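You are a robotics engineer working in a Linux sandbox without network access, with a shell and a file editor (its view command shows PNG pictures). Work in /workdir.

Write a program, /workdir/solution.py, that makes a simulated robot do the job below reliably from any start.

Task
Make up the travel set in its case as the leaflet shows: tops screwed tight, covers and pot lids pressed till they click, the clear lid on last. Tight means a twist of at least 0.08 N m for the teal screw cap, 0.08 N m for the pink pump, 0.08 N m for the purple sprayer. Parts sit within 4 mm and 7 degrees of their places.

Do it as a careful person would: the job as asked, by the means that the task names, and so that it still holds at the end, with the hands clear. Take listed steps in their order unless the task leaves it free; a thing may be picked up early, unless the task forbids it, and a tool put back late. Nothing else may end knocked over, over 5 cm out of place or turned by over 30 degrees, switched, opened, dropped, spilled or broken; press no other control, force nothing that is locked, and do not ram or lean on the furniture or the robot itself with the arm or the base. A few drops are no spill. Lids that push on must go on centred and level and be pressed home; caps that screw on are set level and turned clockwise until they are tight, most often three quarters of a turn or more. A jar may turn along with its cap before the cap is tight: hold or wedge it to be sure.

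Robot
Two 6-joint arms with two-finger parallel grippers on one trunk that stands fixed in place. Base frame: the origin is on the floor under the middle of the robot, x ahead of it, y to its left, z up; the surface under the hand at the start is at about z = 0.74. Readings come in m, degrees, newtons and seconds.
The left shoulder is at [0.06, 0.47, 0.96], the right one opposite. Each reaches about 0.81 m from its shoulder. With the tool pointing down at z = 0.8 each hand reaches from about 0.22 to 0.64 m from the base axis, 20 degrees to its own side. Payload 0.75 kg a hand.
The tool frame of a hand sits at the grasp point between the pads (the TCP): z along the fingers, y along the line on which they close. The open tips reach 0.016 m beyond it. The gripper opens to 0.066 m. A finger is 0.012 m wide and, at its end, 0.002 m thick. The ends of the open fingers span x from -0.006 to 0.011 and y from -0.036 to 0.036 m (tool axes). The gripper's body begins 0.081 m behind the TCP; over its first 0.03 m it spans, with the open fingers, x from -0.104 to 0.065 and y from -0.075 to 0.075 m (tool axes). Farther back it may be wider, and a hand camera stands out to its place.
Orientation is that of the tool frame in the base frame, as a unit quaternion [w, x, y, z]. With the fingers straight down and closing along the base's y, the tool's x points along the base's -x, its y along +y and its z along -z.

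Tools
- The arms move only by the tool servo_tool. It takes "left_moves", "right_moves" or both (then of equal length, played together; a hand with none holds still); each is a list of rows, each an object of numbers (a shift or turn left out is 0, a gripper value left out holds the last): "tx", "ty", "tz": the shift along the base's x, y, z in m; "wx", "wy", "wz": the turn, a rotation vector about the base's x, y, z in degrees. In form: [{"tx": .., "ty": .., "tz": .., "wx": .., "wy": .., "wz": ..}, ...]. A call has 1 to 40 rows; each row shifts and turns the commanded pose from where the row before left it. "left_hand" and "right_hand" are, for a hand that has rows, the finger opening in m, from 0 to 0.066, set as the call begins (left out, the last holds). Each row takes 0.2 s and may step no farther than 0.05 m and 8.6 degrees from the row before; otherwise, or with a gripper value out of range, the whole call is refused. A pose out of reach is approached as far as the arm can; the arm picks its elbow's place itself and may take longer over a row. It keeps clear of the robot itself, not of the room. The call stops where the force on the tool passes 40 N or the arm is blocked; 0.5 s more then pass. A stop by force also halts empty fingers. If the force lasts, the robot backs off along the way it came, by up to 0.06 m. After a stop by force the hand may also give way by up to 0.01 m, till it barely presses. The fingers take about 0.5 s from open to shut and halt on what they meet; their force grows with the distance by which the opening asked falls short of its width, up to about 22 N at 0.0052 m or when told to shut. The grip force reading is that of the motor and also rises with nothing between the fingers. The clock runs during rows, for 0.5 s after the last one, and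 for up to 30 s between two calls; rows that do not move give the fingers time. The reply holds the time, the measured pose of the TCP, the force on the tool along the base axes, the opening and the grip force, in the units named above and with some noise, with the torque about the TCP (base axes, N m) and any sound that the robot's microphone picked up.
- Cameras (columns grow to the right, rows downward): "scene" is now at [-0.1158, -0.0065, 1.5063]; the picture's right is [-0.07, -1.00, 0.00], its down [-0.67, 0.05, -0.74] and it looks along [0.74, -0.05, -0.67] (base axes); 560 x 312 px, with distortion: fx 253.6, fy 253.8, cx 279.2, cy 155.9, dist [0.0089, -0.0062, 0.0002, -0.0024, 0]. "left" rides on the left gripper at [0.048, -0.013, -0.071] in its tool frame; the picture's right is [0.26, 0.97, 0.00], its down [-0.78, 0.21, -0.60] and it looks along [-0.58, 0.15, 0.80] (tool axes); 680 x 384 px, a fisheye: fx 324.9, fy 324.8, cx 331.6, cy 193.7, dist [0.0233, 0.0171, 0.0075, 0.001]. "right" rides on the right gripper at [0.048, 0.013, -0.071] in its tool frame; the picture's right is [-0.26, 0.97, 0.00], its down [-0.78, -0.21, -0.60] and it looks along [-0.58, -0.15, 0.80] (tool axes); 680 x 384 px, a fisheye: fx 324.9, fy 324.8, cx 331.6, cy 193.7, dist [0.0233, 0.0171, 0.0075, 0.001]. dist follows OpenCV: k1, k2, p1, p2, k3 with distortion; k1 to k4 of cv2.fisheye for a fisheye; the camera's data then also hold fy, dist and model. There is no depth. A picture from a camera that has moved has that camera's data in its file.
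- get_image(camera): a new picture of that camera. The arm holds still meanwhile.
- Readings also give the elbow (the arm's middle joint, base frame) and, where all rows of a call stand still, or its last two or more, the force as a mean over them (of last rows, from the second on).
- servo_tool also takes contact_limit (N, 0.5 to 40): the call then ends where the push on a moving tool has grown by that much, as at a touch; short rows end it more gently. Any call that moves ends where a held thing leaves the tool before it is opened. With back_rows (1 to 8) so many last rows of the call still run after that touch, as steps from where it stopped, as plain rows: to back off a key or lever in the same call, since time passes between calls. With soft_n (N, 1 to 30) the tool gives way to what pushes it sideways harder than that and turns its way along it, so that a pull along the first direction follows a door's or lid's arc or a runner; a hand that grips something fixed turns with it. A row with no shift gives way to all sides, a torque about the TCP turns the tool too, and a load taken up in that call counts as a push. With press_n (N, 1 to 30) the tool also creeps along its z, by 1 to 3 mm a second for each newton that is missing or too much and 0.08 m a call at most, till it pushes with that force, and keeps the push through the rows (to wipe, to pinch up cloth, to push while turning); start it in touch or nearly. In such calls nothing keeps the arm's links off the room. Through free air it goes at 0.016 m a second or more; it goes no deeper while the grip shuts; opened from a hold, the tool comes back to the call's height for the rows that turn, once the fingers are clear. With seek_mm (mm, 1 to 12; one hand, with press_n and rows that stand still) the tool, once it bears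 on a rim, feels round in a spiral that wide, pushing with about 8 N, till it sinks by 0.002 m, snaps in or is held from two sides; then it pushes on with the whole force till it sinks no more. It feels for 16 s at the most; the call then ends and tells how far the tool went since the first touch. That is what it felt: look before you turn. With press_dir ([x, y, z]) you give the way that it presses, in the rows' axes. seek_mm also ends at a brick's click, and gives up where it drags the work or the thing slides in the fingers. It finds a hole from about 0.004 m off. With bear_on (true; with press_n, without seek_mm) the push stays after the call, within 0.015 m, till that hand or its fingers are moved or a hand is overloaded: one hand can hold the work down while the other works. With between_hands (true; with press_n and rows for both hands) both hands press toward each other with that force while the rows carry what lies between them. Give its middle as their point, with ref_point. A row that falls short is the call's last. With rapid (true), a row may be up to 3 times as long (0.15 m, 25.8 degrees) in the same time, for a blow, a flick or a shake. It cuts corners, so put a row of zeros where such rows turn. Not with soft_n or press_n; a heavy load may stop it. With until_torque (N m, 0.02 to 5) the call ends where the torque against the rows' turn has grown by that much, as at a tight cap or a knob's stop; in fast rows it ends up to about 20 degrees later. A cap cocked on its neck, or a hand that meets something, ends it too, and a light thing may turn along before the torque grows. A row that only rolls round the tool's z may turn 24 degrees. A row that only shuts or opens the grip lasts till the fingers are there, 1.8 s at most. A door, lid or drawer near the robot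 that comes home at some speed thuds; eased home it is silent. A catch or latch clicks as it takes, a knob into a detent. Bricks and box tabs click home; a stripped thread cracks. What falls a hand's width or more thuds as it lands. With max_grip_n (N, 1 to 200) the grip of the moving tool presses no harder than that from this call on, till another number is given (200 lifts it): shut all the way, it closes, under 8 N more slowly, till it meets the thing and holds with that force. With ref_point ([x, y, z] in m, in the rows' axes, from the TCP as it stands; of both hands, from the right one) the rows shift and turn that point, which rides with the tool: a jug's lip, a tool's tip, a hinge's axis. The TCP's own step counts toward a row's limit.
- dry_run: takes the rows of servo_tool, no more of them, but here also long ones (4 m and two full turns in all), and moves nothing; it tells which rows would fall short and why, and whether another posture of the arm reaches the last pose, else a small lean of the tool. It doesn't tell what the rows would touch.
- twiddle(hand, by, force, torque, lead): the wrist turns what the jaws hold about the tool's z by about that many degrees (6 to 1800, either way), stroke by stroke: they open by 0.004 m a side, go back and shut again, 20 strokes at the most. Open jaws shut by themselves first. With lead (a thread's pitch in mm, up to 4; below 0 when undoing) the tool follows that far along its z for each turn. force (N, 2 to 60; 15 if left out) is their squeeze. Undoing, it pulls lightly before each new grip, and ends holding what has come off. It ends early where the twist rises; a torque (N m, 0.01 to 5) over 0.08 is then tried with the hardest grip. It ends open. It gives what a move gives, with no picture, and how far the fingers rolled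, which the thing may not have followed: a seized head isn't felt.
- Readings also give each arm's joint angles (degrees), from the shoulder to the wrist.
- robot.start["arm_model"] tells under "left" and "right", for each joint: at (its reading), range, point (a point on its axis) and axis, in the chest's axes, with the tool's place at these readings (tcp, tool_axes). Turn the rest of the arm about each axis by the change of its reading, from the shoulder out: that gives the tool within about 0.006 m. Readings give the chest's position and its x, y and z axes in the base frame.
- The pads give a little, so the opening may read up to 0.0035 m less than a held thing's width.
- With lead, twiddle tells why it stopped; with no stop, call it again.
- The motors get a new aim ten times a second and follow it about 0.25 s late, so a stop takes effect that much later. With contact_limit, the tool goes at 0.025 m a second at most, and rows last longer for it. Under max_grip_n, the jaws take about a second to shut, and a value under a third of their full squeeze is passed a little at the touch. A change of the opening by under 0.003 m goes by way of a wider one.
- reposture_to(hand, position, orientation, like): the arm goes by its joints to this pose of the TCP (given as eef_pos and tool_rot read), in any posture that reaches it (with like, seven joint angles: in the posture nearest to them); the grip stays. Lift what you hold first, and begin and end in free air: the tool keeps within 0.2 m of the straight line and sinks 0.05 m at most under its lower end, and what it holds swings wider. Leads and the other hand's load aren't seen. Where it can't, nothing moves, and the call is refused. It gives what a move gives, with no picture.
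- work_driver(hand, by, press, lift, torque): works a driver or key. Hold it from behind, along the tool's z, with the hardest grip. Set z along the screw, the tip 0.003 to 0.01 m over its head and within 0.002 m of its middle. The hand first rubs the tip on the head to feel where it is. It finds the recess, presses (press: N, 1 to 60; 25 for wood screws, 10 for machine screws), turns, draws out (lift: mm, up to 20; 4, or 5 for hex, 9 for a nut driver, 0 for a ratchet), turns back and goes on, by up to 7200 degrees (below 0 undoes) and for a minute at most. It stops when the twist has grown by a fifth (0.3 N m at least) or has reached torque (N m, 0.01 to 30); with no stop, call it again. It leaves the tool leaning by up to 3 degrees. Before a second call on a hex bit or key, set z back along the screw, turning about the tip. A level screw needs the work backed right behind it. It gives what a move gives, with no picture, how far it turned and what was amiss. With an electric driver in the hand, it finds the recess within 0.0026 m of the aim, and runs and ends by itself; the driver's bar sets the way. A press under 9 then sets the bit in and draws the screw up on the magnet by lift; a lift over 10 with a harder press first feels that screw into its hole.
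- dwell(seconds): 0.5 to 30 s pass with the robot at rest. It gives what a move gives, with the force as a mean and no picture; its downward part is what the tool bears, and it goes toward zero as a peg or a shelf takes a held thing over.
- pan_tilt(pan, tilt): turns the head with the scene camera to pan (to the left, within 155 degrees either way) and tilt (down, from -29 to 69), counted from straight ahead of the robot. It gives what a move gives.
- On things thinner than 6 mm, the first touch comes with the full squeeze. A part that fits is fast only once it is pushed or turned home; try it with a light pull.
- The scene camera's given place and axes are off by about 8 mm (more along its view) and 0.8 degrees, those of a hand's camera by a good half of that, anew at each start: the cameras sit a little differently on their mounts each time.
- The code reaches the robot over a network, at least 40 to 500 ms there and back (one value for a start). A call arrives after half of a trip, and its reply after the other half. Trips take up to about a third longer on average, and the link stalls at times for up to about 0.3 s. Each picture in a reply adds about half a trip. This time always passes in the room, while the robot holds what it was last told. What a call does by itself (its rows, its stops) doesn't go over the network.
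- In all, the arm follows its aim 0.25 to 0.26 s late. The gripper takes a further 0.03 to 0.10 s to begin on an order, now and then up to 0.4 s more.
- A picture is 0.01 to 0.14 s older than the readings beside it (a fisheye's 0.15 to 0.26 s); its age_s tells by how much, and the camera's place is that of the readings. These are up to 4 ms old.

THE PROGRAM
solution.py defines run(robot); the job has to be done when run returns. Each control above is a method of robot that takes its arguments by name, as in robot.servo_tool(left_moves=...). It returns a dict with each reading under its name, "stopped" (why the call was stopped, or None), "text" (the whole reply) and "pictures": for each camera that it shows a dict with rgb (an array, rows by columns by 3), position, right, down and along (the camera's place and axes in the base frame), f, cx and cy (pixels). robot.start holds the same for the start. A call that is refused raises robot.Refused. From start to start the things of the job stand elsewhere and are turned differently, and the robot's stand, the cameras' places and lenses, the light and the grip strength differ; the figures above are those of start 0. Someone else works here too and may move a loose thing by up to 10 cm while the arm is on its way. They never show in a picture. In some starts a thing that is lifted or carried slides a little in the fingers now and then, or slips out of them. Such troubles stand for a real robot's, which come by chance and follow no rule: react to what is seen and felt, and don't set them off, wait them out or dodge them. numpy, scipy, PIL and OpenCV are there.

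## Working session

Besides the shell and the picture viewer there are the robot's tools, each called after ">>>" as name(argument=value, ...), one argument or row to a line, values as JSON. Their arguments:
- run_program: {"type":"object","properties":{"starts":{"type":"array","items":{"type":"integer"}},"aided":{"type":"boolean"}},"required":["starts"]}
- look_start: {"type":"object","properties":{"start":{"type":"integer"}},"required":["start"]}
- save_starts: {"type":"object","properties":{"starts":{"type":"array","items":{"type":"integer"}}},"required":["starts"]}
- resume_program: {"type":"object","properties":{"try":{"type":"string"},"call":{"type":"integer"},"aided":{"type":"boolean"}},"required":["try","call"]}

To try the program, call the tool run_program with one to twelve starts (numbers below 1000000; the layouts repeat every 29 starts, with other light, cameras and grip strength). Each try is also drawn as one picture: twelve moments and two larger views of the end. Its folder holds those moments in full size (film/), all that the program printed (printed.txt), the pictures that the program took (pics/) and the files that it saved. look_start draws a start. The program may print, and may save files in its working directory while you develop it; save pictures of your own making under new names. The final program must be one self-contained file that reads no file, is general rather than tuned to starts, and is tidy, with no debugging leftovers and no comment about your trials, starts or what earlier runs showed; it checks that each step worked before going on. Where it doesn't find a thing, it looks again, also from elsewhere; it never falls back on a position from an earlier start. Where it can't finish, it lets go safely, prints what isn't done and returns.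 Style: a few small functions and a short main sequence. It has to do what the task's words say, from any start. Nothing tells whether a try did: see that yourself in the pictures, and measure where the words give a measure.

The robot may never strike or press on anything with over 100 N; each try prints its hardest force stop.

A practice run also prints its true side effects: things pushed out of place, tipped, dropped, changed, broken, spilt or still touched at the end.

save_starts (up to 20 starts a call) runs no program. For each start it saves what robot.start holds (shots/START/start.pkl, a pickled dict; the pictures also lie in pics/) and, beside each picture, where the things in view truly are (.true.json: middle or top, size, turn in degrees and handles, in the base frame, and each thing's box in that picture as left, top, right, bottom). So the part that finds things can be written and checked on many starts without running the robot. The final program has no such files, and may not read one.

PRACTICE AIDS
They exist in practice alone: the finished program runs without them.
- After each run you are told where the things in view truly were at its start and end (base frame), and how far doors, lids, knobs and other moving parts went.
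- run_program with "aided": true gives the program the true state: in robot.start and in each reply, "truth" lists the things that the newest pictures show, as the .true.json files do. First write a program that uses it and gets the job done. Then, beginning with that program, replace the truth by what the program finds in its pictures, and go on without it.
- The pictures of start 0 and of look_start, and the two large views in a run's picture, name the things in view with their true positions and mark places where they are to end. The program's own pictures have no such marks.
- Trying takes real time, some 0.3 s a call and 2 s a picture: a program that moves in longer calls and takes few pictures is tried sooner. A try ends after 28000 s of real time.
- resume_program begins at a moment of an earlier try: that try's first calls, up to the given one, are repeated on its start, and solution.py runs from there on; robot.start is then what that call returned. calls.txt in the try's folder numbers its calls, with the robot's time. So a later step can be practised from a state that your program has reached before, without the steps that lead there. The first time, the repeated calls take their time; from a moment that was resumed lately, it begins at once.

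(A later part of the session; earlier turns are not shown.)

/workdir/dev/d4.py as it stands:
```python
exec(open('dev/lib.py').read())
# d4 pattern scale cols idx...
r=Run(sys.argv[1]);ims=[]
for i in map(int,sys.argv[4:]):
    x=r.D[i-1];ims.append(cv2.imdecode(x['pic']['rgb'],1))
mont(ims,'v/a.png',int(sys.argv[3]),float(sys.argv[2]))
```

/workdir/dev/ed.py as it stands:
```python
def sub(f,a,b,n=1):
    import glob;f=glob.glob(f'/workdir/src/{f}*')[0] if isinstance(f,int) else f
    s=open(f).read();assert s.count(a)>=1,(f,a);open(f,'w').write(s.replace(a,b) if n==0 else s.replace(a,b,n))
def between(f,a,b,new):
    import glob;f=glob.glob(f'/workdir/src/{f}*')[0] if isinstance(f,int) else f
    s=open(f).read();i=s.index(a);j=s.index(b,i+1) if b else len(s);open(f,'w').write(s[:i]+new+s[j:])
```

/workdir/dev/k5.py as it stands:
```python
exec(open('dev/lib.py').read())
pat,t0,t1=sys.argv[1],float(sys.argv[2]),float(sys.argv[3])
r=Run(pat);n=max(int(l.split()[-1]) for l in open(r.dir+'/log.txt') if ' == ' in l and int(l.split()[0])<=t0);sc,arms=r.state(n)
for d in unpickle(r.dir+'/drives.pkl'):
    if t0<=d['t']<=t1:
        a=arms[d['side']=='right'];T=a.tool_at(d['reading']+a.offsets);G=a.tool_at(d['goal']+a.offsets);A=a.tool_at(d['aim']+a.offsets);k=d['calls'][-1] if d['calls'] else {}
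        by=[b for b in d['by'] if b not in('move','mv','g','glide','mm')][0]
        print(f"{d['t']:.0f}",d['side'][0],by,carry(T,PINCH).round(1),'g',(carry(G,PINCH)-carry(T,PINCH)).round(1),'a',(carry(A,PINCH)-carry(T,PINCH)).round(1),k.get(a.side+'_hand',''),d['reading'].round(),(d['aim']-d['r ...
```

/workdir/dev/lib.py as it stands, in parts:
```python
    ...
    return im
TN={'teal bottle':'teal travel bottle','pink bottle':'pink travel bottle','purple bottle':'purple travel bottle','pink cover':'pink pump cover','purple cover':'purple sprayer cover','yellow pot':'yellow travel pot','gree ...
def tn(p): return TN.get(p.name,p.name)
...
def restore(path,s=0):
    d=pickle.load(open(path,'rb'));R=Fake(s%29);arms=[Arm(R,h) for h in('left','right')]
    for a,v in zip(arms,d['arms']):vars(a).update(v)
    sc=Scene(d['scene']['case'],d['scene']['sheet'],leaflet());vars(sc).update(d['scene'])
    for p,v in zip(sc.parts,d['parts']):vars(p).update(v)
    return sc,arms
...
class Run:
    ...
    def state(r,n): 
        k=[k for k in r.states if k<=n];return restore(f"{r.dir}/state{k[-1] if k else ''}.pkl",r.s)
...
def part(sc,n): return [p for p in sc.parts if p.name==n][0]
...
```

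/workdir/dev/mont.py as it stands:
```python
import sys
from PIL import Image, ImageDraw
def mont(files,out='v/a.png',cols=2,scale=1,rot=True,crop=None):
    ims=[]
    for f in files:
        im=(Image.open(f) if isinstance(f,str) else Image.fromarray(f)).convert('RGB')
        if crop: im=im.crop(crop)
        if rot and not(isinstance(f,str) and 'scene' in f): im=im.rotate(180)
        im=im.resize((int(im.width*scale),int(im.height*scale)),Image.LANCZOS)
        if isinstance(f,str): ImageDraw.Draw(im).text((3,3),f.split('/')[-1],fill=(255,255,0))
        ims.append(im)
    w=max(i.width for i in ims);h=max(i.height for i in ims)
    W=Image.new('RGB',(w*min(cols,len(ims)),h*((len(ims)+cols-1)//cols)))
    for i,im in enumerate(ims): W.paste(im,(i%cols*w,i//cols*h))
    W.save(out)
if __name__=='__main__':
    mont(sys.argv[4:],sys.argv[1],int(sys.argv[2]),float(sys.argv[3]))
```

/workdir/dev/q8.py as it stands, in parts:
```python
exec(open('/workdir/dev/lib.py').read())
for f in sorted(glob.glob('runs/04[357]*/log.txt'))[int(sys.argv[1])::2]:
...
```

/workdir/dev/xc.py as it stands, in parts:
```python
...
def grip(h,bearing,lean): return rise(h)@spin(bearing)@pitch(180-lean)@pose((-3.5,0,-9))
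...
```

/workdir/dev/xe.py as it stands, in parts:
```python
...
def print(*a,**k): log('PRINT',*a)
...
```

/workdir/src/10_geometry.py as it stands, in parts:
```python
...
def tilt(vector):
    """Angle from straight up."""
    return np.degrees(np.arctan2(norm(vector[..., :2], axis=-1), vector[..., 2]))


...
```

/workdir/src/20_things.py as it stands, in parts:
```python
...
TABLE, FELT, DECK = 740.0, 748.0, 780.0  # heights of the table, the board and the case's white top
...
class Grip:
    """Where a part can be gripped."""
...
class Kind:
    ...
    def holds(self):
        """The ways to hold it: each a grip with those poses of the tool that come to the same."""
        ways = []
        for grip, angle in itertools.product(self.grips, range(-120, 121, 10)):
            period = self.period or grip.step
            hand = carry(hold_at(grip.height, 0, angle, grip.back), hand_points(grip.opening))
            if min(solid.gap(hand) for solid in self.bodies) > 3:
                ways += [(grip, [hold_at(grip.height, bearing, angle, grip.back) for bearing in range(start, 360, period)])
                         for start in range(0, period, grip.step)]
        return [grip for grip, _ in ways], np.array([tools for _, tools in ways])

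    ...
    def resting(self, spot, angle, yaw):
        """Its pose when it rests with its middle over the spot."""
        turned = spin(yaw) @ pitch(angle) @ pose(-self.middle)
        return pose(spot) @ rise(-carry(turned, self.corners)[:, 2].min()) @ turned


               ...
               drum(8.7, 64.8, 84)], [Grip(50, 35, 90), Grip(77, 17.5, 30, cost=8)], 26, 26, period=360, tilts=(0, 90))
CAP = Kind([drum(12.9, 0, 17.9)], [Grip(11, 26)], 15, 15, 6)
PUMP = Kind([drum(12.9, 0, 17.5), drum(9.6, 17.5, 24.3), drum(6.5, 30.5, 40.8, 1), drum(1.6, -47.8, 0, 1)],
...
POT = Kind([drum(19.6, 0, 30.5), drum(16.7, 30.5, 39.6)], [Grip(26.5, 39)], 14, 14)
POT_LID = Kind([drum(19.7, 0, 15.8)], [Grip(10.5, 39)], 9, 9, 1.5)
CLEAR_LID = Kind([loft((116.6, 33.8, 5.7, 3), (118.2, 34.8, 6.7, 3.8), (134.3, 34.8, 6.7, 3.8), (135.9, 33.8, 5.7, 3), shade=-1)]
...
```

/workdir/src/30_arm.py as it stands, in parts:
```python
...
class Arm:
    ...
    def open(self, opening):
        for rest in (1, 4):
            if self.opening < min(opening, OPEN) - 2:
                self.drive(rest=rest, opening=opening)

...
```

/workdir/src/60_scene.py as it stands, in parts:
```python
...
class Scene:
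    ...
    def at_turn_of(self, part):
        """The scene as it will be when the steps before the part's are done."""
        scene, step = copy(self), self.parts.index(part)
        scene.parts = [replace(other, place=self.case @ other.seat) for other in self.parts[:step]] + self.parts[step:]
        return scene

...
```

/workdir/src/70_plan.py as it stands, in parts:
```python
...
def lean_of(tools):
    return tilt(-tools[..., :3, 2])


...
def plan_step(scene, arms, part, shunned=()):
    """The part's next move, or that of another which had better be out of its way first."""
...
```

>>> run_program(
  starts=[77,78,79,80,81,82,84,85,86,87,93,105],
  aided=true,
)

```text
start 77: the program ran to its end; ended at 1475 s after 1010 calls; force stops 0; side effects: none; picture: runs/049_start77/film.png
truly, at the start (base frame, m): teal travel bottle middle [0.469, 0.453, 0.763], turned 3.0 degrees; pink travel bottle middle [0.314, 0.467, 0.782], turned -68.0 degrees; purple travel bottle middle [0.48, 0.146, 0.79], turned 106.0 degrees; yellow travel pot middle [0.347, 0.054, 0.768], turned -166.0 degrees; green travel pot middle [0.414, 0.225, 0.768], turned -176.0 degrees; clear case lid middle [0.525, 0.273, 0.816], turned -90.0 degrees; teal screw cap middle [0.363, -0.325, 0.757], turned 12.0 degrees; pink pump middle [0.301, -0.238, 0.76], turned 57.0 degrees; purple sprayer middle [0.48, -0.332, 0.765], turned -163.0 degrees; pink pump cover middle [0.433, -0.109, 0.762], turned 52.0 degrees; purple sprayer cover middle [0.32, -0.068, 0.762], turned 48.0 degrees; yellow pot lid middle [0.617, -0.319, 0.754], turned 11.0 degrees; green pot lid middle [0.488, -0.195, 0.756], turned -73.0 degrees; travel case middle [0.495, 0.018, 0.764],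 turned -90.0 degrees; brown felt board middle [0.455, 0.018, 0.771], turned -90.0 degrees; travel set leaflet middle [0.733, 0.149, 0.873], turned -92.0 degrees
truly, at the end (base frame, m): teal travel bottle middle [0.522, 0.074, 0.796], turned -93.0 degrees; pink travel bottle middle [0.523, 0.019, 0.796], turned -90.0 degrees; purple travel bottle middle [0.522, -0.038, 0.796], turned -92.0 degrees; yellow travel pot middle [0.467, 0.05, 0.786], turned -180.0 degrees; green travel pot middle [0.467, -0.013, 0.786], turned 164.0 degrees; clear case lid middle [0.496, 0.018, 0.832], turned -90.0 degrees; teal screw cap middle [0.522, 0.074, 0.832], turned -106.0 degrees; pink pump middle [0.523, 0.019, 0.82], turned -176.0 degrees; purple sprayer middle [0.522, -0.038, 0.82], turned 144.0 degrees; pink pump cover middle [0.523, 0.019, 0.855], turned 22.0 degrees; purple sprayer cover middle [0.522, -0.038, 0.855], turned 79.0 degrees; yellow pot lid middle [0.336, 0.028, 0.756], turned 29.0 degrees; green pot lid middle [0.467, -0.013, 0.805], turned -14.0 degrees
truly, parts that move: pedal bin lid turns from 0 (shut) to 94 (open) degrees: -0 at the start, -0 to -0 on the way, -0 at the end

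start 78: the program ran to its end; ended at 1290 s after 914 calls; force stops 0; side effects: none; picture: runs/049_start78/film.png
truly, at the start (base frame, m): teal travel bottle middle [0.368, 0.252, 0.79], turned -132.0 degrees; pink travel bottle middle [0.355, 0.389, 0.79], turned -172.0 degrees; purple travel bottle middle [0.364, 0.466, 0.782], turned 159.0 degrees; yellow travel pot middle [0.423, 0.188, 0.768], turned -89.0 degrees; green travel pot middle [0.309, -0.2, 0.768], turned 76.0 degrees; clear case lid middle [0.504, 0.329, 0.816], turned -108.0 degrees; teal screw cap middle [0.306, -0.113, 0.757], turned 47.0 degrees; pink pump middle [0.617, -0.034, 0.758], turned -145.0 degrees; purple sprayer middle [0.32, -0.328, 0.76], turned -31.0 degrees; pink pump cover middle [0.628, -0.211, 0.753], turned 94.0 degrees; purple sprayer cover middle [0.541, -0.399, 0.754], turned 124.0 degrees; yellow pot lid middle [0.472, -0.354, 0.756], turned 11.0 degrees; green pot lid middle [0.528, -0.209, 0.756], turned 176.0 degrees; brown felt board middle [0.455, 0.018, 0.771], turned -90.0 degrees; travel case middle [0.495, 0.018, 0.764], turned -90.0 degrees
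truly, at the end (base frame, m): teal travel bottle middle [0.523, 0.073, 0.796], turned -94.0 degrees; pink travel bottle middle [0.522, 0.018, 0.796], turned -92.0 degrees; purple travel bottle middle [0.521, -0.039, 0.796], turned -93.0 degrees; yellow travel pot middle [0.466, 0.05, 0.786], turned -120.0 degrees; green travel pot middle [0.465, -0.013, 0.786], turned 6.0 degrees; clear case lid middle [0.495, 0.018, 0.832], turned 88.0 degrees; teal screw cap middle [0.523, 0.073, 0.832], turned -97.0 degrees; pink pump middle [0.522, 0.018, 0.82], turned -146.0 degrees; purple sprayer middle [0.521, -0.039, 0.82], turned -163.0 degrees; pink pump cover middle [0.522, 0.018, 0.855], turned 136.0 degrees; purple sprayer cover middle [0.521, -0.039, 0.855], turned -158.0 degrees; yellow pot lid middle [0.466, 0.05, 0.805], turned 95.0 degrees; green pot lid middle [0.465, -0.013, 0.805], turned -131.0 degrees
truly, parts that move: pedal bin lid turns from 0 (shut) to 94 (open) degrees: -0 at the start, -0 to -0 on the way, -0 at the end

start 79: the program ran to its end; ended at 1437 s after 827 calls; force stops 0; side effects: none; picture: runs/049_start79/film.png
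truly, at the start (base frame, m): teal travel bottle middle [0.422, 0.321, 0.79], turned 79.0 degrees; pink travel bottle middle [0.424, 0.501, 0.79], turned 12.0 degrees; purple travel bottle middle [0.342, 0.605, 0.782], turned 80.0 degrees; yellow travel pot middle [0.363, 0.395, 0.768], turned -70.0 degrees; green travel pot middle [0.579, -0.006, 0.768], turned 76.0 degrees; clear case lid middle [0.569, 0.521, 0.814], turned 179.0 degrees; teal screw cap middle [0.31, -0.174, 0.757], turned -150.0 degrees; pink pump middle [0.396, -0.099, 0.76], turned -175.0 degrees; purple sprayer middle [0.383, 0.067, 0.76], turned -129.0 degrees; pink pump cover middle [0.28, 0.161, 0.753], turned -88.0 degrees; purple sprayer cover middle [0.486, -0.164, 0.762], turned -143.0 degrees; yellow pot lid middle [0.555, -0.222, 0.753], turned -87.0 degrees; green pot lid middle [0.518, -0.048, 0.756], turned 17.0 degrees; travel case middle [0.495, 0.168, 0.764], turned -90.0 degrees; brown felt board middle [0.455, 0.168, 0.771], turned -90.0 degrees; travel set leaflet middle [0.774, 0.145, 0.873], turned -88.0 degrees
truly, at the end (base frame, m): teal travel bottle middle [0.522, 0.224, 0.796], turned -92.0 degrees; pink travel bottle middle [0.522, 0.167, 0.796], turned -91.0 degrees; purple travel bottle middle [0.522, 0.111, 0.796], turned -90.0 degrees; yellow travel pot middle [0.466, 0.199, 0.786], turned -34.0 degrees; green travel pot middle [0.466, 0.136, 0.786], turned 113.0 degrees; clear case lid middle [0.496, 0.168, 0.832], turned 90.0 degrees; teal screw cap middle [0.522, 0.224, 0.832], turned 147.0 degrees; pink pump middle [0.522, 0.167, 0.82], turned 103.0 degrees; purple sprayer middle [0.522, 0.111, 0.82], turned 124.0 degrees; pink pump cover middle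 [0.522, 0.167, 0.855], turned -60.0 degrees; purple sprayer cover middle [0.522, 0.111, 0.855], turned -69.0 degrees; yellow pot lid middle [0.466, 0.199, 0.805], turned 133.0 degrees; green pot lid middle [0.466, 0.136, 0.805], turned 76.0 degrees
truly, parts that move: pedal bin lid turns from 0 (shut) to 94 (open) degrees: -0 at the start, -0 to -0 on the way, -0 at the end

start 80: the program ran to its end; ended at 1371 s after 888 calls; force stops 0; side effects: none; picture: runs/049_start80/film.png
truly, at the start (base frame, m): teal travel bottle middle [0.383, 0.216, 0.79], turned -176.0 degrees; pink travel bottle middle [0.488, 0.386, 0.79], turned 75.0 degrees; purple travel bottle middle [0.408, 0.351, 0.79], turned -83.0 degrees; yellow travel pot middle [0.428, 0.297, 0.768], turned -5.0 degrees; green travel pot middle [0.307, -0.134, 0.768], turned -63.0 degrees; clear case lid middle [0.568, 0.258, 0.816], turned -88.0 degrees; teal screw cap middle [0.595, -0.026, 0.757], turned 140.0 degrees; pink pump middle [0.65, -0.296, 0.753], turned 27.0 degrees; purple sprayer middle [0.502, -0.181, 0.76], turned -149.0 degrees; pink pump cover middle [0.444, -0.244, 0.762], turned -169.0 degrees; purple sprayer cover middle [0.372, -0.038, 0.762], turned -165.0 degrees; yellow pot lid middle [0.318, -0.327, 0.756], turned -136.0 degrees; green pot lid middle [0.514, -0.359, 0.756], turned -18.0 degrees; travel case middle [0.495, 0.018, 0.764], turned -90.0 degrees; brown felt board middle [0.455, 0.018, 0.771], turned -90.0 degrees
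truly, at the end (base frame, m): teal travel bottle middle [0.52, 0.074, 0.796], turned -94.0 degrees; pink travel bottle middle [0.519, 0.018, 0.796], turned -92.0 degrees; purple travel bottle middle [0.518, -0.038, 0.796], turned -93.0 degrees; yellow travel pot middle [0.464, 0.051, 0.786], turned 17.0 degrees; green travel pot middle [0.463, -0.012, 0.786], turned -38.0 degrees; clear case lid middle [0.493, 0.019, 0.832], turned -91.0 degrees; teal screw cap middle [0.52, 0.074, 0.832], turned -124.0 degrees; pink pump middle [0.519, 0.018, 0.82], turned 171.0 degrees; purple sprayer middle [0.518, -0.038, 0.82], turned 174.0 degrees; pink pump cover middle [0.519, 0.018, 0.855], turned 161.0 degrees; purple sprayer cover middle [0.518, -0.038, 0.855], turned 146.0 degrees; yellow pot lid middle [0.464, 0.051, 0.805], turned 169.0 degrees; green pot lid middle [0.463, -0.012, 0.805], turned 28.0 degrees

start 81: the program ran to its end; ended at 1363 s after 936 calls; force stops 0; side effects: none; picture: runs/049_start81/film.png
truly, at the start (base frame, m): teal travel bottle middle [0.446, 0.432, 0.782], turned 153.0 degrees; pink travel bottle middle [0.374, 0.451, 0.782], turned -165.0 degrees; purple travel bottle middle [0.304, 0.301, 0.79], turned -33.0 degrees; yellow travel pot middle [0.309, -0.23, 0.768], turned -27.0 degrees; green travel pot middle [0.33, 0.206, 0.768], turned 55.0 degrees; clear case lid middle [0.506, 0.238, 0.816], turned -62.0 degrees; teal screw cap middle [0.65, -0.293, 0.749], turned 47.0 degrees; pink pump middle [0.341, -0.172, 0.76], turned -156.0 degrees; purple sprayer middle [0.434, -0.103, 0.76], turned -96.0 degrees; pink pump cover middle [0.586, -0.163, 0.762], turned -126.0 degrees; purple sprayer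 cover middle [0.408, -0.397, 0.754], turned 172.0 degrees; yellow pot lid middle [0.505, -0.216, 0.756], turned 41.0 degrees; green pot lid middle [0.389, 0.009, 0.756], turned 156.0 degrees; travel case middle [0.495, 0.018, 0.764], turned -90.0 degrees; brown felt board middle [0.455, 0.018, 0.771], turned -90.0 degrees; travel set leaflet middle [0.748, 0.143, 0.873], turned -85.0 degrees
truly, at the end (base frame, m): teal travel bottle middle [0.525, 0.069, 0.796], turned -93.0 degrees; pink travel bottle middle [0.523, 0.014, 0.796], turned -94.0 degrees; purple travel bottle middle [0.521, -0.042, 0.796], turned -94.0 degrees; yellow travel pot middle [0.469, 0.049, 0.786], turned 26.0 degrees; green travel pot middle [0.465, -0.016, 0.786], turned 52.0 degrees; clear case lid middle [0.497, 0.015, 0.832], turned -93.0 degrees; teal screw cap middle [0.525, 0.069, 0.832], turned 51.0 degrees; pink pump middle [0.523, 0.014, 0.82], turned 95.0 degrees; purple sprayer middle [0.521, -0.042, 0.82], turned 111.0 degrees; pink pump cover middle [0.523, 0.014, 0.855], turned -66.0 degrees; purple sprayer cover middle [0.521, -0.042, 0.855], turned 149.0 degrees; yellow pot lid middle [0.469, 0.049, 0.805], turned 97.0 degrees; green pot lid middle [0.465, -0.016, 0.805], turned -168.0 degrees
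truly, parts that move: pedal bin lid turns from 0 (shut) to 94 (open) degrees: -0 at the start, -0 to -0 on the way, -0 at the end

start 82: the program ran to its end; ended at 1142 s after 830 calls; force stops 0; side effects: none; picture: runs/049_start82/film.png
truly, at the start (base frame, m): teal travel bottle middle [0.42, 0.364, 0.79], turned 177.0 degrees; pink travel bottle middle [0.345, 0.587, 0.782], turned -3.0 degrees; purple travel bottle middle [0.352, 0.334, 0.79], turned -3.0 degrees; yellow travel pot middle [0.327, 0.246, 0.768], turned -173.0 degrees; green travel pot middle [0.321, -0.127, 0.768], turned 3.0 degrees; clear case lid middle [0.525, 0.423, 0.816], turned -90.0 degrees; teal screw cap middle [0.449, 0.288, 0.757], turned -93.0 degrees; pink pump middle [0.475, -0.076, 0.76], turned -123.0 degrees; purple sprayer middle [0.307, 0.018, 0.76], turned 94.0 degrees; pink pump cover middle [0.438, -0.209, 0.762], turned 0.0 degrees; purple sprayer cover middle [0.47, -0.124, 0.762], turned -161.0 degrees; yellow pot lid middle [0.562, 0.028, 0.756], turned 45.0 degrees; green pot lid middle [0.696, -0.201, 0.748], turned 34.0 degrees; brown felt board middle [0.455, 0.168, 0.771], turned -90.0 degrees; travel case middle [0.495, 0.168, 0.764], turned -90.0 degrees
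truly, at the end (base frame, m): teal travel bottle middle [0.518, 0.225, 0.796], turned -94.0 degrees; pink travel bottle middle [0.516, 0.169, 0.796], turned -93.0 degrees; purple travel bottle middle [0.514, 0.113, 0.796], turned -93.0 degrees; green travel pot middle [0.46, 0.138, 0.786], turned 92.0 degrees; clear case lid middle [0.49, 0.17, 0.832], turned -92.0 degrees; teal screw cap middle [0.518, 0.225, 0.832], turned 73.0 degrees; pink pump middle [0.516, 0.169, 0.82], turned 104.0 degrees; purple sprayer middle [0.514, 0.113, 0.82], turned 123.0 degrees; pink pump cover middle [0.516, 0.169, 0.855], turned -93.0 degrees; purple sprayer cover middle [0.514, 0.113, 0.855], turned 44.0 degrees; yellow pot lid middle [0.462, 0.202, 0.805], turned -132.0 degrees; green pot lid middle [0.46, 0.138, 0.805], turned -27.0 degrees; travel case middle [0.489, 0.17, 0.764], turned -92.0 degrees
truly, parts that move: pedal bin lid turns from 0 (shut) to 94 (open) degrees: -0 at the start, -0 to -0 on the way, -0 at the end

start 84: the program ran to its end; ended at 1337 s after 997 calls; force stops 0; side effects: none; picture: runs/049_start84/film.png
truly, at the start (base frame, m): teal travel bottle middle [0.4, 0.23, 0.79], turned -54.0 degrees; pink travel bottle middle [0.457, 0.461, 0.782], turned 84.0 degrees; purple travel bottle middle [0.448, 0.337, 0.79], turned -115.0 degrees; yellow travel pot middle [0.389, 0.431, 0.76], turned -28.0 degrees; green travel pot middle [0.36, 0.331, 0.768], turned 99.0 degrees; clear case lid middle [0.578, 0.244, 0.816], turned -106.0 degrees; teal screw cap middle [0.506, -0.16, 0.757], turned -146.0 degrees; pink pump middle [0.524, -0.327, 0.76], turned 71.0 degrees; purple sprayer middle [0.362, -0.151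, 0.76], turned 72.0 degrees; pink pump cover middle [0.635, -0.345, 0.762], turned 155.0 degrees; purple sprayer cover middle [0.387, -0.09, 0.762], turned -44.0 degrees; yellow pot lid middle [0.436, -0.026, 0.756], turned 82.0 degrees; green pot lid middle [0.361, -0.333, 0.756], turned 79.0 degrees; travel case middle [0.545, 0.018, 0.764], turned -90.0 degrees; brown felt board middle [0.505, 0.018, 0.771], turned -90.0 degrees
truly, at the end (base frame, m): teal travel bottle middle [0.571, 0.075, 0.796], turned -93.0 degrees; pink travel bottle middle [0.57, 0.019, 0.796], turned -91.0 degrees; purple travel bottle middle [0.569, -0.037, 0.796], turned -92.0 degrees; yellow travel pot middle [0.515, 0.052, 0.786], turned 23.0 degrees; green travel pot middle [0.514, -0.011, 0.786], turned 137.0 degrees; clear case lid middle [0.543, 0.019, 0.832], turned -91.0 degrees; teal screw cap middle [0.571, 0.075, 0.832], turned 122.0 degrees; pink pump middle [0.57, 0.019, 0.82], turned 109.0 degrees; purple sprayer middle [0.569, -0.037, 0.82], turned 103.0 degrees; pink pump cover middle [0.57, 0.019, 0.855], turned 158.0 degrees; purple sprayer cover middle [0.569, -0.037, 0.855], turned 0.0 degrees; yellow pot lid middle [0.515, 0.052, 0.805], turned 104.0 degrees; green pot lid middle [0.514, -0.011, 0.805], turned 43.0 degrees
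truly, parts that move: pedal bin lid turns from 0 (shut) to 94 (open) degrees: -0 at the start, -0 to -0 on the way, -0 at the end

start 85: the program ran to its end; ended at 1328 s after 910 calls; force stops 0; side effects: none; picture: runs/049_start85/film.png
truly, at the start (base frame, m): teal travel bottle middle [0.39, 0.467, 0.782], turned -59.0 degrees; pink travel bottle middle [0.464, 0.483, 0.757], turned 3.0 degrees; purple travel bottle middle [0.411, 0.322, 0.79], turned 115.0 degrees; yellow travel pot middle [0.301, -0.075, 0.768], turned 58.0 degrees; green travel pot middle [0.379, -0.164, 0.768], turned -17.0 degrees; clear case lid middle [0.525, 0.273, 0.816], turned -90.0 degrees; teal screw cap middle [0.603, -0.205, 0.757], turned -50.0 degrees; pink pump middle [0.507, -0.429, 0.757], turned -1.0 degrees; purple sprayer middle [0.297, -0.206, 0.753], turned -104.0 degrees; pink pump cover middle [0.303, -0.253, 0.762], turned -46.0 degrees; purple sprayer cover middle [0.508, -0.206, 0.762], turned -78.0 degrees; yellow pot lid middle [0.517, -0.149, 0.756], turned -21.0 degrees; green pot lid middle [0.556, -0.349, 0.756], turned 32.0 degrees; travel case middle [0.495, 0.018, 0.764], turned -90.0 degrees; brown felt board middle [0.455, 0.018, 0.771], turned -90.0 degrees
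truly, at the end (base frame, m): teal travel bottle middle [0.522, 0.074, 0.796], turned -92.0 degrees; pink travel bottle middle [0.522, 0.018, 0.796], turned -92.0 degrees; purple travel bottle middle [0.522, -0.038, 0.796], turned -92.0 degrees; yellow travel pot middle [0.466, 0.05, 0.786], turned 107.0 degrees; green travel pot middle [0.466, -0.014, 0.786], turned -78.0 degrees; clear case lid middle [0.495, 0.018, 0.832], turned -90.0 degrees; teal screw cap middle [0.522, 0.074, 0.832], turned -112.0 degrees; pink pump middle [0.522, 0.018, 0.82], turned 145.0 degrees; purple sprayer middle [0.522, -0.038, 0.82], turned -12.0 degrees; pink pump cover middle [0.522, 0.018, 0.855], turned -101.0 degrees; purple sprayer cover middle [0.522, -0.038, 0.855], turned 26.0 degrees; yellow pot lid middle [0.466, 0.05, 0.805], turned 43.0 degrees; green pot lid middle [0.466, -0.014, 0.805], turned -45.0 degrees
truly, parts that move: pedal bin lid turns from 0 (shut) to 94 (open) degrees: -0 at the start, -0 to -0 on the way, -0 at the end

start 86: the program ran to its end; ended at 1334 s after 966 calls; force stops 0; side effects: none; picture: runs/049_start86/film.png
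truly, at the start (base frame, m): teal travel bottle middle [0.349, 0.119, 0.79], turned 39.0 degrees; pink travel bottle middle [0.418, 0.58, 0.782], turned -142.0 degrees; purple travel bottle middle [0.315, 0.467, 0.79], turned -71.0 degrees; yellow travel pot middle [0.426, 0.518, 0.764], turned 172.0 degrees; green travel pot middle [0.317, 0.043, 0.768], turned -122.0 degrees; clear case lid middle [0.497, 0.357, 0.816], turned -169.0 degrees; teal screw cap middle [0.433, -0.027, 0.757], turned -175.0 degrees; pink pump middle [0.605, 0.0, 0.76], turned -63.0 degrees; purple sprayer middle [0.555, -0.264, 0.761], turned 112.0 degrees; pink pump cover middle [0.345, -0.291, 0.753], turned 10.0 degrees; purple sprayer cover middle [0.485, -0.056, 0.762], turned 125.0 degrees; yellow pot lid middle [0.295, -0.215, 0.755], turned 96.0 degrees; green pot lid middle [0.419, -0.221, 0.756], turned -76.0 degrees; travel case middle [0.495, 0.118, 0.764], turned -90.0 degrees; brown felt board middle [0.455, 0.118, 0.771], turned -90.0 degrees
truly, at the end (base frame, m): teal travel bottle middle [0.521, 0.174, 0.796], turned -93.0 degrees; pink travel bottle middle [0.522, 0.118, 0.796], turned -92.0 degrees; purple travel bottle middle [0.521, 0.062, 0.796], turned -92.0 degrees; green travel pot middle [0.465, 0.086, 0.786], turned 172.0 degrees; clear case lid middle [0.494, 0.119, 0.832], turned -90.0 degrees; teal screw cap middle [0.521, 0.174, 0.832], turned 165.0 degrees; pink pump middle [0.522, 0.118, 0.82], turned 137.0 degrees; purple sprayer middle [0.521, 0.062, 0.82], turned 92.0 degrees; pink pump cover middle [0.522, 0.118, 0.855], turned 139.0 degrees; purple sprayer cover middle [0.521, 0.062, 0.855], turned 96.0 degrees; yellow pot lid middle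 [0.466, 0.15, 0.805], turned 131.0 degrees; green pot lid middle [0.465, 0.086, 0.805], turned 104.0 degrees
truly, parts that move: pedal bin lid turns from 0 (shut) to 94 (open) degrees: -0 at the start, -0 to -0 on the way, -0 at the end

start 87: the program ran to its end; ended at 1712 s after 1051 calls; force stops 0; side effects: none; picture: runs/049_start87/film.png
truly, at the start (base frame, m): teal travel bottle middle [0.463, 0.438, 0.79], turned -80.0 degrees; pink travel bottle middle [0.629, 0.371, 0.79], turned 167.0 degrees; purple travel bottle middle [0.366, 0.158, 0.79], turned 123.0 degrees; yellow travel pot middle [0.434, 0.204, 0.768], turned 174.0 degrees; green travel pot middle [0.432, 0.115, 0.768], turned 75.0 degrees; clear case lid middle [0.586, 0.262, 0.816], turned -177.0 degrees; teal screw cap middle [0.45, -0.252, 0.757], turned 24.0 degrees; pink pump middle [0.424, -0.205, 0.76], turned 66.0 degrees; purple sprayer middle [0.419, -0.029, 0.76], turned 45.0 degrees; pink pump cover middle [0.518, -0.069, 0.762], turned -24.0 degrees; purple sprayer cover middle [0.376, -0.214, 0.762], turned 103.0 degrees; yellow pot lid middle [0.513, -0.252, 0.756], turned -134.0 degrees; green pot lid middle [0.646, -0.121, 0.756], turned -42.0 degrees; brown felt board middle [0.505, 0.068, 0.771], turned -90.0 degrees; travel case middle [0.545, 0.068, 0.764], turned -90.0 degrees
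truly, at the end (base frame, m): teal travel bottle middle [0.574, 0.122, 0.796], turned -92.0 degrees; pink travel bottle middle [0.573, 0.066, 0.796], turned -92.0 degrees; purple travel bottle middle [0.57, 0.011, 0.796], turned -94.0 degrees; yellow travel pot middle [0.517, 0.1, 0.786], turned -176.0 degrees; green travel pot middle [0.515, 0.036, 0.786], turned 79.0 degrees; clear case lid middle [0.545, 0.067, 0.832], turned 88.0 degrees; teal screw cap middle [0.574, 0.122, 0.832], turned -31.0 degrees; pink pump middle [0.573, 0.066, 0.82], turned 116.0 degrees; purple sprayer middle [0.57, 0.011, 0.82], turned 103.0 degrees; pink pump cover middle [0.573, 0.066, 0.855], turned -27.0 degrees; purple sprayer cover middle [0.57, 0.011, 0.855], turned 57.0 degrees; yellow pot lid middle [0.517, 0.1, 0.805], turned -131.0 degrees; green pot lid middle [0.515, 0.036, 0.805], turned 94.0 degrees

start 93: the program ran to its end; ended at 1269 s after 887 calls; force stops 0; side effects: none; picture: runs/049_start93/film.png
truly, at the start (base frame, m): teal travel bottle middle [0.31, 0.252, 0.79], turned 29.0 degrees; pink travel bottle middle [0.356, 0.521, 0.757], turned 18.0 degrees; purple travel bottle middle [0.308, 0.18, 0.79], turned -39.0 degrees; yellow travel pot middle [0.313, -0.071, 0.768], turned -142.0 degrees; green travel pot middle [0.412, 0.254, 0.768], turned -165.0 degrees; clear case lid middle [0.536, 0.415, 0.816], turned 65.0 degrees; teal screw cap middle [0.618, -0.219, 0.754], turned -114.0 degrees; pink pump middle [0.481, -0.357, 0.753], turned -144.0 degrees; purple sprayer middle [0.615, 0.067, 0.758], turned -3.0 degrees; pink pump cover middle [0.464, -0.085, 0.762], turned 81.0 degrees; purple sprayer cover middle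 [0.35, -0.333, 0.754], turned 111.0 degrees; yellow pot lid middle [0.556, -0.308, 0.756], turned -177.0 degrees; green pot lid middle [0.6, -0.116, 0.756], turned 109.0 degrees; travel case middle [0.495, 0.068, 0.764], turned -90.0 degrees; brown felt board middle [0.455, 0.068, 0.771], turned -90.0 degrees
truly, at the end (base frame, m): teal travel bottle middle [0.523, 0.122, 0.796], turned -92.0 degrees; pink travel bottle middle [0.522, 0.066, 0.796], turned -92.0 degrees; purple travel bottle middle [0.521, 0.011, 0.796], turned -92.0 degrees; yellow travel pot middle [0.467, 0.099, 0.786], turned -94.0 degrees; green travel pot middle [0.466, 0.036, 0.786], turned 37.0 degrees; clear case lid middle [0.494, 0.066, 0.832], turned -91.0 degrees; teal screw cap middle [0.523, 0.122, 0.832], turned 115.0 degrees; pink pump middle [0.522, 0.066, 0.82], turned 5.0 degrees; purple sprayer middle [0.521, 0.011, 0.82], turned -168.0 degrees; pink pump cover middle [0.522, 0.066, 0.855], turned 114.0 degrees; purple sprayer cover middle [0.522, 0.011, 0.855], turned -141.0 degrees; yellow pot lid middle [0.467, 0.099, 0.805], turned -55.0 degrees; green pot lid middle [0.466, 0.036, 0.805], turned -169.0 degrees
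truly, parts that move: pedal bin lid turns from 0 (shut) to 94 (open) degrees: -0 at the start, -0 to -0 on the way, -0 at the end

start 105: the program ran to its end; ended at 1418 s after 988 calls; force stops 0; side effects: none; picture: runs/049_start105/film.png
truly, at the start (base frame, m): teal travel bottle middle [0.552, 0.237, 0.79], turned -145.0 degrees; pink travel bottle middle [0.351, 0.262, 0.79], turned 122.0 degrees; purple travel bottle middle [0.333, 0.486, 0.782], turned 98.0 degrees; yellow travel pot middle [0.602, 0.076, 0.768], turned -80.0 degrees; green travel pot middle [0.379, 0.026, 0.768], turned -101.0 degrees; clear case lid middle [0.496, 0.425, 0.816], turned 38.0 degrees; teal screw cap middle [0.628, -0.274, 0.752], turned -99.0 degrees; pink pump middle [0.482, -0.219, 0.76], turned -5.0 degrees; purple sprayer middle [0.305, -0.05, 0.765], turned 167.0 degrees; pink pump cover middle [0.342, -0.343, 0.753], turned -175.0 degrees; purple sprayer cover middle [0.415, -0.239, 0.762], turned -81.0 degrees; yellow pot lid middle [0.55, -0.319, 0.754], turned 27.0 degrees; green pot lid middle [0.478, -0.328, 0.752], turned -31.0 degrees; travel case middle [0.495, 0.068, 0.764], turned -90.0 degrees; brown felt board middle [0.455, 0.068, 0.771], turned -90.0 degrees; travel set leaflet middle [0.753, 0.123, 0.873], turned -94.0 degrees
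truly, at the end (base frame, m): teal travel bottle middle [0.523, 0.123, 0.796], turned -93.0 degrees; pink travel bottle middle [0.522, 0.066, 0.796], turned -92.0 degrees; purple travel bottle middle [0.52, 0.011, 0.796], turned -93.0 degrees; yellow travel pot middle [0.467, 0.1, 0.786], turned -49.0 degrees; green travel pot middle [0.465, 0.037, 0.786], turned -120.0 degrees; clear case lid middle [0.494, 0.068, 0.832], turned -91.0 degrees; teal screw cap middle [0.523, 0.123, 0.832], turned 118.0 degrees; pink pump middle [0.522, 0.066, 0.82], turned 110.0 degrees; purple sprayer middle [0.52, 0.011, 0.82], turned 81.0 degrees; pink pump cover middle [0.522, 0.066, 0.855], turned 150.0 degrees; purple sprayer cover middle [0.52, 0.011, 0.855], turned -12.0 degrees; yellow pot lid middle [0.467, 0.1, 0.805], turned -125.0 degrees; green pot lid middle [0.465, 0.037, 0.805], turned 96.0 degrees
truly, parts that move: pedal bin lid turns from 0 (shut) to 94 (open) degrees: -0 at the start, -0 to -0 on the way, -0 at the end
```

```bash
cd /workdir && dev/sm
```

```text
--- runs/049_start77
1074 PRINT A setback with the yellow pot lid: stopped in row 8 (right hand): the held thing left the tool; the commanded pose is now the measured one.
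1147 PRINT A setback with the yellow pot lid: the yellow pot lid is not where it was.
1159 PRINT A setback with the yellow pot lid: there is no way to take hold of the yellow pot lid.
1183 PRINT A setback with the yellow pot lid: there is no way to take hold of the yellow pot lid.
1208 PRINT A setback with the yellow pot lid: there is no way to take hold of the yellow pot lid.
1235 PRINT A setback with the yellow pot lid: there is no way to take hold of the yellow pot lid.
1260 PRINT A setback with the yellow pot lid: there is no way to take hold of the yellow pot lid.
1286 PRINT A setback with the yellow pot lid: there is no way to take hold of the yellow pot lid.
1313 PRINT A setback with the yellow pot lid: there is no way to take hold of the yellow pot lid.
1340 PRINT A setback with the yellow pot lid: there is no way to take hold of the yellow pot lid.
1340 PRINT A setback with the yellow pot lid: dev limit.
1340 FAILED the yellow pot lid could not be fitted
1471 PRINT The travel set is made up.
1475 end cpu 178
--- runs/049_start78
1242 sink False [-0.8 -0.8 103.8 -0.2 0.6 -0.4]
1286 PRINT The travel set is made up.
1290 end cpu 66
--- runs/049_start79
1432 PRINT The travel set is made up.
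1436 end cpu 55
--- runs/049_start80
1367 PRINT The travel set is made up.
1371 end cpu 114
--- runs/049_start81
442 sink False [1.6 -1.2 13.6 -0.7 0.6 0.2]
838 sink False [1.6 0.5 13.2 -0.3 -0.5 0.6]
1359 PRINT The travel set is made up.
1363 end cpu 44
--- runs/049_start82
1139 PRINT The travel set is made up.
1142 end cpu 54
--- runs/049_start84
1333 PRINT The travel set is made up.
1337 end cpu 40
--- runs/049_start85
129 OFF pink pump [1.7 -1.5 2.7] tilt 105 107 dy 0
572 sink False [0.6 0.7 63 -0.1 -0.4 -0.7]
1323 PRINT The travel set is made up.
1328 end cpu 49
--- runs/049_start86
549 sink False [0.6 0.6 66.5 0.2 -0.9 -0.3]
1331 PRINT The travel set is made up.
1334 end cpu 132
--- runs/049_start87
1291 PRINT A setback with the purple cover: the purple cover is not where it was.
1708 PRINT The travel set is made up.
1712 end cpu 64
--- runs/049_start93
698 PRINT A setback with the purple sprayer: the purple sprayer is not where it was.
1266 PRINT The travel set is made up.
1269 end cpu 68
--- runs/049_start105
165 OFF yellow pot lid [0.4 -0.1 0.2] tilt 20 8 dy 0
585 sink False [0.2 0.6 13.1 0.3 1.3 -0.2]
958 !! heard: thud | stopped in row 9 (right hand): the held thing left the tool; the commanded pose is now the measured one
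966 PRINT A setback with the pink cover: stopped in row 9 (right hand): the held thing left the tool; the commanded pose is now the measured one.
1414 PRINT The travel set is made up.
1418 end cpu 85
```

```bash
cd /workdir && dev/L 049_start77 1045 1190 150; python - <<'E'
exec(open('dev/lib.py').read())
r=Run('049_start77');last=None
for i,x in enumerate(r.D,1):
    t=[t for t in x['truth'] if t['name']=='yellow pot lid']
    if t and (t[0]['centre'],t[0]['tilt'])!=last:last=(t[0]['centre'],t[0]['tilt']);print(i,x['n'],last)
E
```

```text
1057 refit #135 [0.8 0.2 -0.5 3.3 0.2 -1.3] 1.00/107 ERR [1.2 0.1 -0.6] t21/19
1059 refit #136 [0.1 0.1 -0.4 0.3 -1.6 -0.1] 1.00/107 ERR [1.1 0.1 -1] t19/19
1066 !! stopped in row 8 (right hand): the held thing left the tool; the commanded pose is now the measured one
1066 recover 
1071 find_case_again 
1074 PRINT A setback with the yellow pot lid: stopped in row 8 (right hand): the held thing left the tool; the commanded pose is now the measured one.
1074 == yellow pot lid call 792
1074 search 
1074 look_round [614.3 -320 905.6]
1085 take_stock cpu 46
1085 look_round [585.9 -309.6 767.7]
1096 approach yellow pot lid R10 a-100 l18>10 c26 @330,-8,t90
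1116 refit #147 [0.5 -0.2 0 0 0 -1.6] 0.95/101 ERR [2 0.2 -0.3] t90/90
1117 refit #148 [-0.1 0 0 0 0 0.7] 0.97/76 ERR [1.9 0.1 -0.3] t90/90
1124 set_down 
1128 check_hold #149 [-0.1 0 0.5 0 0.1 -0.3] 0.97/64 w38.1 ERR [0.2 -1.1 -1] t89/89
1135 == yellow pot lid call 828
1135 approach yellow pot lid L10 a50 l42>50 c13
1147 PRINT A setback with the yellow pot lid: the yellow pot lid is not where it was.
1147 == yellow pot lid call 833
1147 search 
1147 look_round [329.5 2 767.1]
1159 take_stock cpu 57
1159 PRINT A setback with the yellow pot lid: there is no way to take hold of the yellow pot lid.
1159 == yellow pot lid call 841
1159 search 
1159 look_round [330.8 29.9 758.5]
1183 take_stock cpu 70
1183 PRINT A setback with the yellow pot lid: there is no way to take hold of the yellow pot lid.
1183 == yellow pot lid call 849
1183 search 
1183 look_round [330.8 29.7 758.4]
1 7 ([0.617, -0.319, 0.754], 19)
98 497 ([0.618, -0.319, 0.754], 19)
137 792 ([0.591, -0.312, 0.768], 90)
149 822 ([0.332, 0.001, 0.793], 89)
150 831 ([0.336, 0.028, 0.756], 180)
```

```bash
cd /workdir && cat > dev/q9.py <<'E'
exec(open('/workdir/dev/lib.py').read())
def d(t):
    T=t.part.place@t.hold;al=np.degrees(np.arctan2(-t.hold[2,0],-t.hold[2,2]))
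    return f"{t.arm.side[0].upper()}{t.grip.height:.0f} a{al:.0f} l{lean_of(T):.0f}>{lean_of(t.goal@t.hold):.0f} c{t.cost:.0f} t{tilt(t.goal[:,2]):.0f}"
for name in ['pink bottle','teal screw cap','pink pump','pink cover','purple cover','yellow pot','yellow pot lid'][int(sys.argv[1])::2]:
    sc,arms=restore('runs/049_start77/state.pkl',77);p=part(sc,name);sc=sc.at_turn_of(p);sc.parts=sc.parts[:sc.parts.index(p)+1]
    for a in p.kind.tilts:
        for yaw in ((0,100,200) if a%180 else (0,)):
            p.place=p.kind.resting((350,-100,FELT),a,yaw);o=[]
            for k in range(6):
                t=plan_step(sc,arms,p)
                if not t:o.append('NONE');break
                o.append(d(t));p.place=t.goal
                if t.final:break
            print(name,a,yaw,' | '.join(o),flush=True)
E
(python dev/q9.py 0 > /tmp/a0 2>&1 & python dev/q9.py 1 > /tmp/a1 2>&1; wait); cat /tmp/a0 /tmp/a1
```

```text
pink bottle 0 0 R50 a0 l0>0 c15 t0 | L50 a40 l40>40 c10 t0
pink bottle 90 0 R50 a70 l20>70 c22 t0 | R50 a-40 l40>40 c10 t0
pink bottle 90 100 L50 a-50 l40>50 c19 t0 | L50 a-30 l30>30 c9 t0
pink bottle 90 200 R50 a-100 l10>10 c26 t90 | L50 a-40 l50>40 c18 t0 | L50 a-30 l30>30 c9 t0
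pink pump 88 0 R10 a60 l28>60 c12 t0
pink pump 88 100 R10 a60 l28>60 c12 t0
pink pump 88 200 R10 a-60 l28>60 c13 t0
pink pump 105 0 R10 a70 l35>70 c16 t0
pink pump 105 100 L10 a70 l35>70 c15 t0
pink pump 105 200 R10 a-110 l5>5 c21 t105 | R10 a60 l45>60 c14 t0
purple cover 0 0 R17 a30 l30>30 c8 t0
purple cover 90 0 R17 a-60 l30>60 c12 t0
purple cover 90 100 R17 a60 l30>60 c11 t0
purple cover 90 200 R17 a-60 l30>60 c12 t0
purple cover 180 0 R17 a-120 l60>30 c24 t90 | R17 a50 l40>50 c11 t0
yellow pot lid 0 0 L10 a20 l20>20 c11 t0
yellow pot lid 90 0 R10 a60 l30>60 c13 t0
yellow pot lid 90 100 L10 a-50 l42>50 c13 t0
yellow pot lid 90 200 R10 a70 l20>70 c17 t0
yellow pot lid 180 0 NONE
teal screw cap 0 0 L11 a20 l20>20 c9 t0
teal screw cap 90 0 R11 a-60 l30>60 c13 t0
teal screw cap 90 100 L11 a-60 l30>60 c11 t0
teal screw cap 90 200 R11 a70 l20>70 c13 t0
teal screw cap 180 0 NONE
pink cover 0 0 L17 a30 l30>30 c9 t0
pink cover 90 0 R17 a-60 l30>60 c11 t0
pink cover 90 100 L17 a-60 l30>60 c11 t0
pink cover 90 200 R17 a-60 l30>60 c12 t0
pink cover 180 0 R17 a-120 l60>30 c24 t90 | R17 a50 l40>50 c11 t0
yellow pot 0 0 L26 a20 l20>20 c11 t0
yellow pot 90 0 R26 a60 l33>60 c14 t0
yellow pot 90 100 L26 a-50 l42>50 c14 t0
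yellow pot 90 200 R26 a70 l20>70 c18 t0
yellow pot 180 0 R26 a-120 l60>30 c26 t90 | R26 a50 l40>50 c13 t0
```

```bash
cd /workdir && python dev/k5.py 049_start77 1127 1140;  python dev/d4.py 049_start77 0.9 2 149 150
```

```text
1128 r travel [327.2   4.5 791.4] g [ 2.8 -2.6  0.2] a [2.2 1.3 8. ]  [ 57.  42.  78.  11.  51. 145.] [-0.  -0.6 -0.6 -0.5  0.8 -0. ] 
1130 r set_down [328.3   2.5 770.3] g [ 1.8 -0.6  0.8] a [4.1 3.  9.4]  [ 57.  44.  78.  10.  49. 146.] [-0.2 -0.7 -0.5 -0.1  0.3  0.2] 
1130 r set_down [328.5   2.8 766.3] g [ 1.6 -0.9 -0.1] a [3.4 2.1 7.7]  [ 57.  44.  78.  10.  49. 146.] [-0.2 -0.6 -0.4 -0.   0.3 -0.2] 
1131 r release [328.6   3.  766.3] g [-0.1 -0.1 -0. ] a [ 1.3  6.3 16.5]  [ 57.  44.  78.  10.  48. 146.] [ 0.2 -1.7 -0.1  0.   0.  -0.1] 
1132 r open [329.6   3.9 766.6] g [-1.1 -1.1 -0.3] a [ 0.3  5.3 16.3] 0.051 [ 57.  44.  78.  10.  48. 146.] [ 0.2 -1.7 -0.1  0.1  0.4 -0.1] 
1134 r release [329.   -1.6 794.4] g [-0.6 -0.7  1.4] a [ 5.1  3.3 23.4]  [ 56.  41.  79.  10.  51. 146.] [-0.2 -2.5  0.  -0.1  0.3 -0. ] 
1135 r release [328.2  -7.2 824.2] g [ 0.1 -0.3  1.2] a [ 5.1  2.7 22.6] 0.066 [ 56.  37.  80.  10.  54. 146.] [-0.2 -2.2 -0.4 -0.4  0.6  0.1] 
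1139 r travel [ 298.1 -469.4 1028.2] g [-1.6 -0.6  2.8] a [-2.5 -1.9  7.4]  [ -2. -22. 116.   3.  84.   1.] [-0.5 -1.  -0.6  0.   1.  -1.1] 
```

View /workdir/v/a.png

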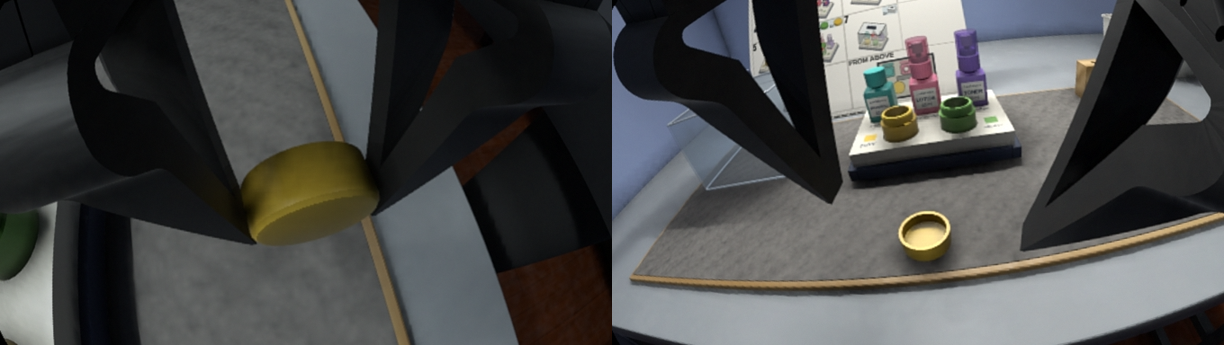

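```bash
cd /workdir && grep -A7 -E "(approach|pick) .*(pot lid|cap) .*t90" runs/0[34]*/log.txt | grep -E "approach|pick|PRINT" | cut -c6-140; python - <<'E'
exec(open('dev/ed.py').read())
sub(20,'[Grip(11, 26)]','[Grip(11, 26), Grip(5, 26, cost=5)]')
sub(20,'[Grip(10.5, 39)]','[Grip(10.5, 39), Grip(4.5, 39, cost=5)]')
sub(20,'itertools.product(self.grips, range(-120, 121, 10)):','itertools.product(self.grips, range(-140, 141, 10)):')
E
(python dev/q9.py 0 > /tmp/a0 2>&1 & python dev/q9.py 1 > /tmp/a1 2>&1; wait); cat /tmp/a0 /tmp/a1 | grep -E " 180 |lid|cap"
```

```text
035_start18/log.txt:297 pick teal screw cap R11 a-100 l10>10 c20 @418,-109,t90
035_start18/log.txt-339 pick teal screw cap L11 a-50 l40>50 c12
040_start14/log.txt:419 pick teal screw cap R11 a100 l10>10 c19 @308,42,t90
040_start14/log.txt-450 pick teal screw cap L11 a-50 l40>50 c12
041_start14/log.txt:536 pick teal screw cap R11 a100 l10>10 c19 @308,42,t90
041_start14/log.txt-567 pick teal screw cap L11 a-60 l31>60 c12
047_start72/log.txt:429 approach teal screw cap R11 a100 l10>10 c19 @312,18,t90
047_start72/log.txt-458 approach teal screw cap L11 a-50 l40>50 c11
047_start76/log.txt:365 approach teal screw cap R11 a100 l10>10 c20 @390,-113,t90
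047_start76/log.txt-395 approach teal screw cap L11 a-50 l40>50 c11
049_start105/log.txt:348 approach teal screw cap R11 a100 l10>10 c20 @402,-101,t90
049_start105/log.txt-382 approach teal screw cap L11 a-50 l40>50 c12
049_start77/log.txt:1096 approach yellow pot lid R10 a-100 l18>10 c26 @330,-8,t90
049_start77/log.txt-1135 approach yellow pot lid L10 a50 l42>50 c13
049_start77/log.txt-1147 PRINT A setback with the yellow pot lid: the yellow pot lid is not where it was.
purple cover 180 0 R17 a-130 l50>40 c23 t90 | R17 a50 l40>50 c11 t0
yellow pot lid 0 0 L10 a20 l20>20 c11 t0
yellow pot lid 90 0 R10 a60 l30>60 c13 t0
yellow pot lid 90 100 L10 a-50 l42>50 c13 t0
yellow pot lid 90 200 R10 a70 l20>70 c17 t0
yellow pot lid 180 0 L4 a-130 l50>40 c34 t90 | L10 a50 l40>50 c12 t0
teal screw cap 0 0 L11 a20 l20>20 c9 t0
teal screw cap 90 0 R11 a-60 l30>60 c13 t0
teal screw cap 90 100 L11 a-60 l30>60 c11 t0
teal screw cap 90 200 R11 a70 l20>70 c13 t0
teal screw cap 180 0 L5 a-130 l50>40 c33 t90 | L11 a50 l40>50 c11 t0
pink cover 180 0 L17 a-130 l50>40 c22 t90 | L17 a50 l40>50 c11 t0
yellow pot 180 0 L26 a-130 l50>40 c25 t90 | L26 a50 l40>50 c13 t0
```

```bash
cd /workdir && dev/mk 1 "('049_start77',841)" "lambda s,p: p.name!='yellow pot lid'" && echo ok
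```

```text
ok
```

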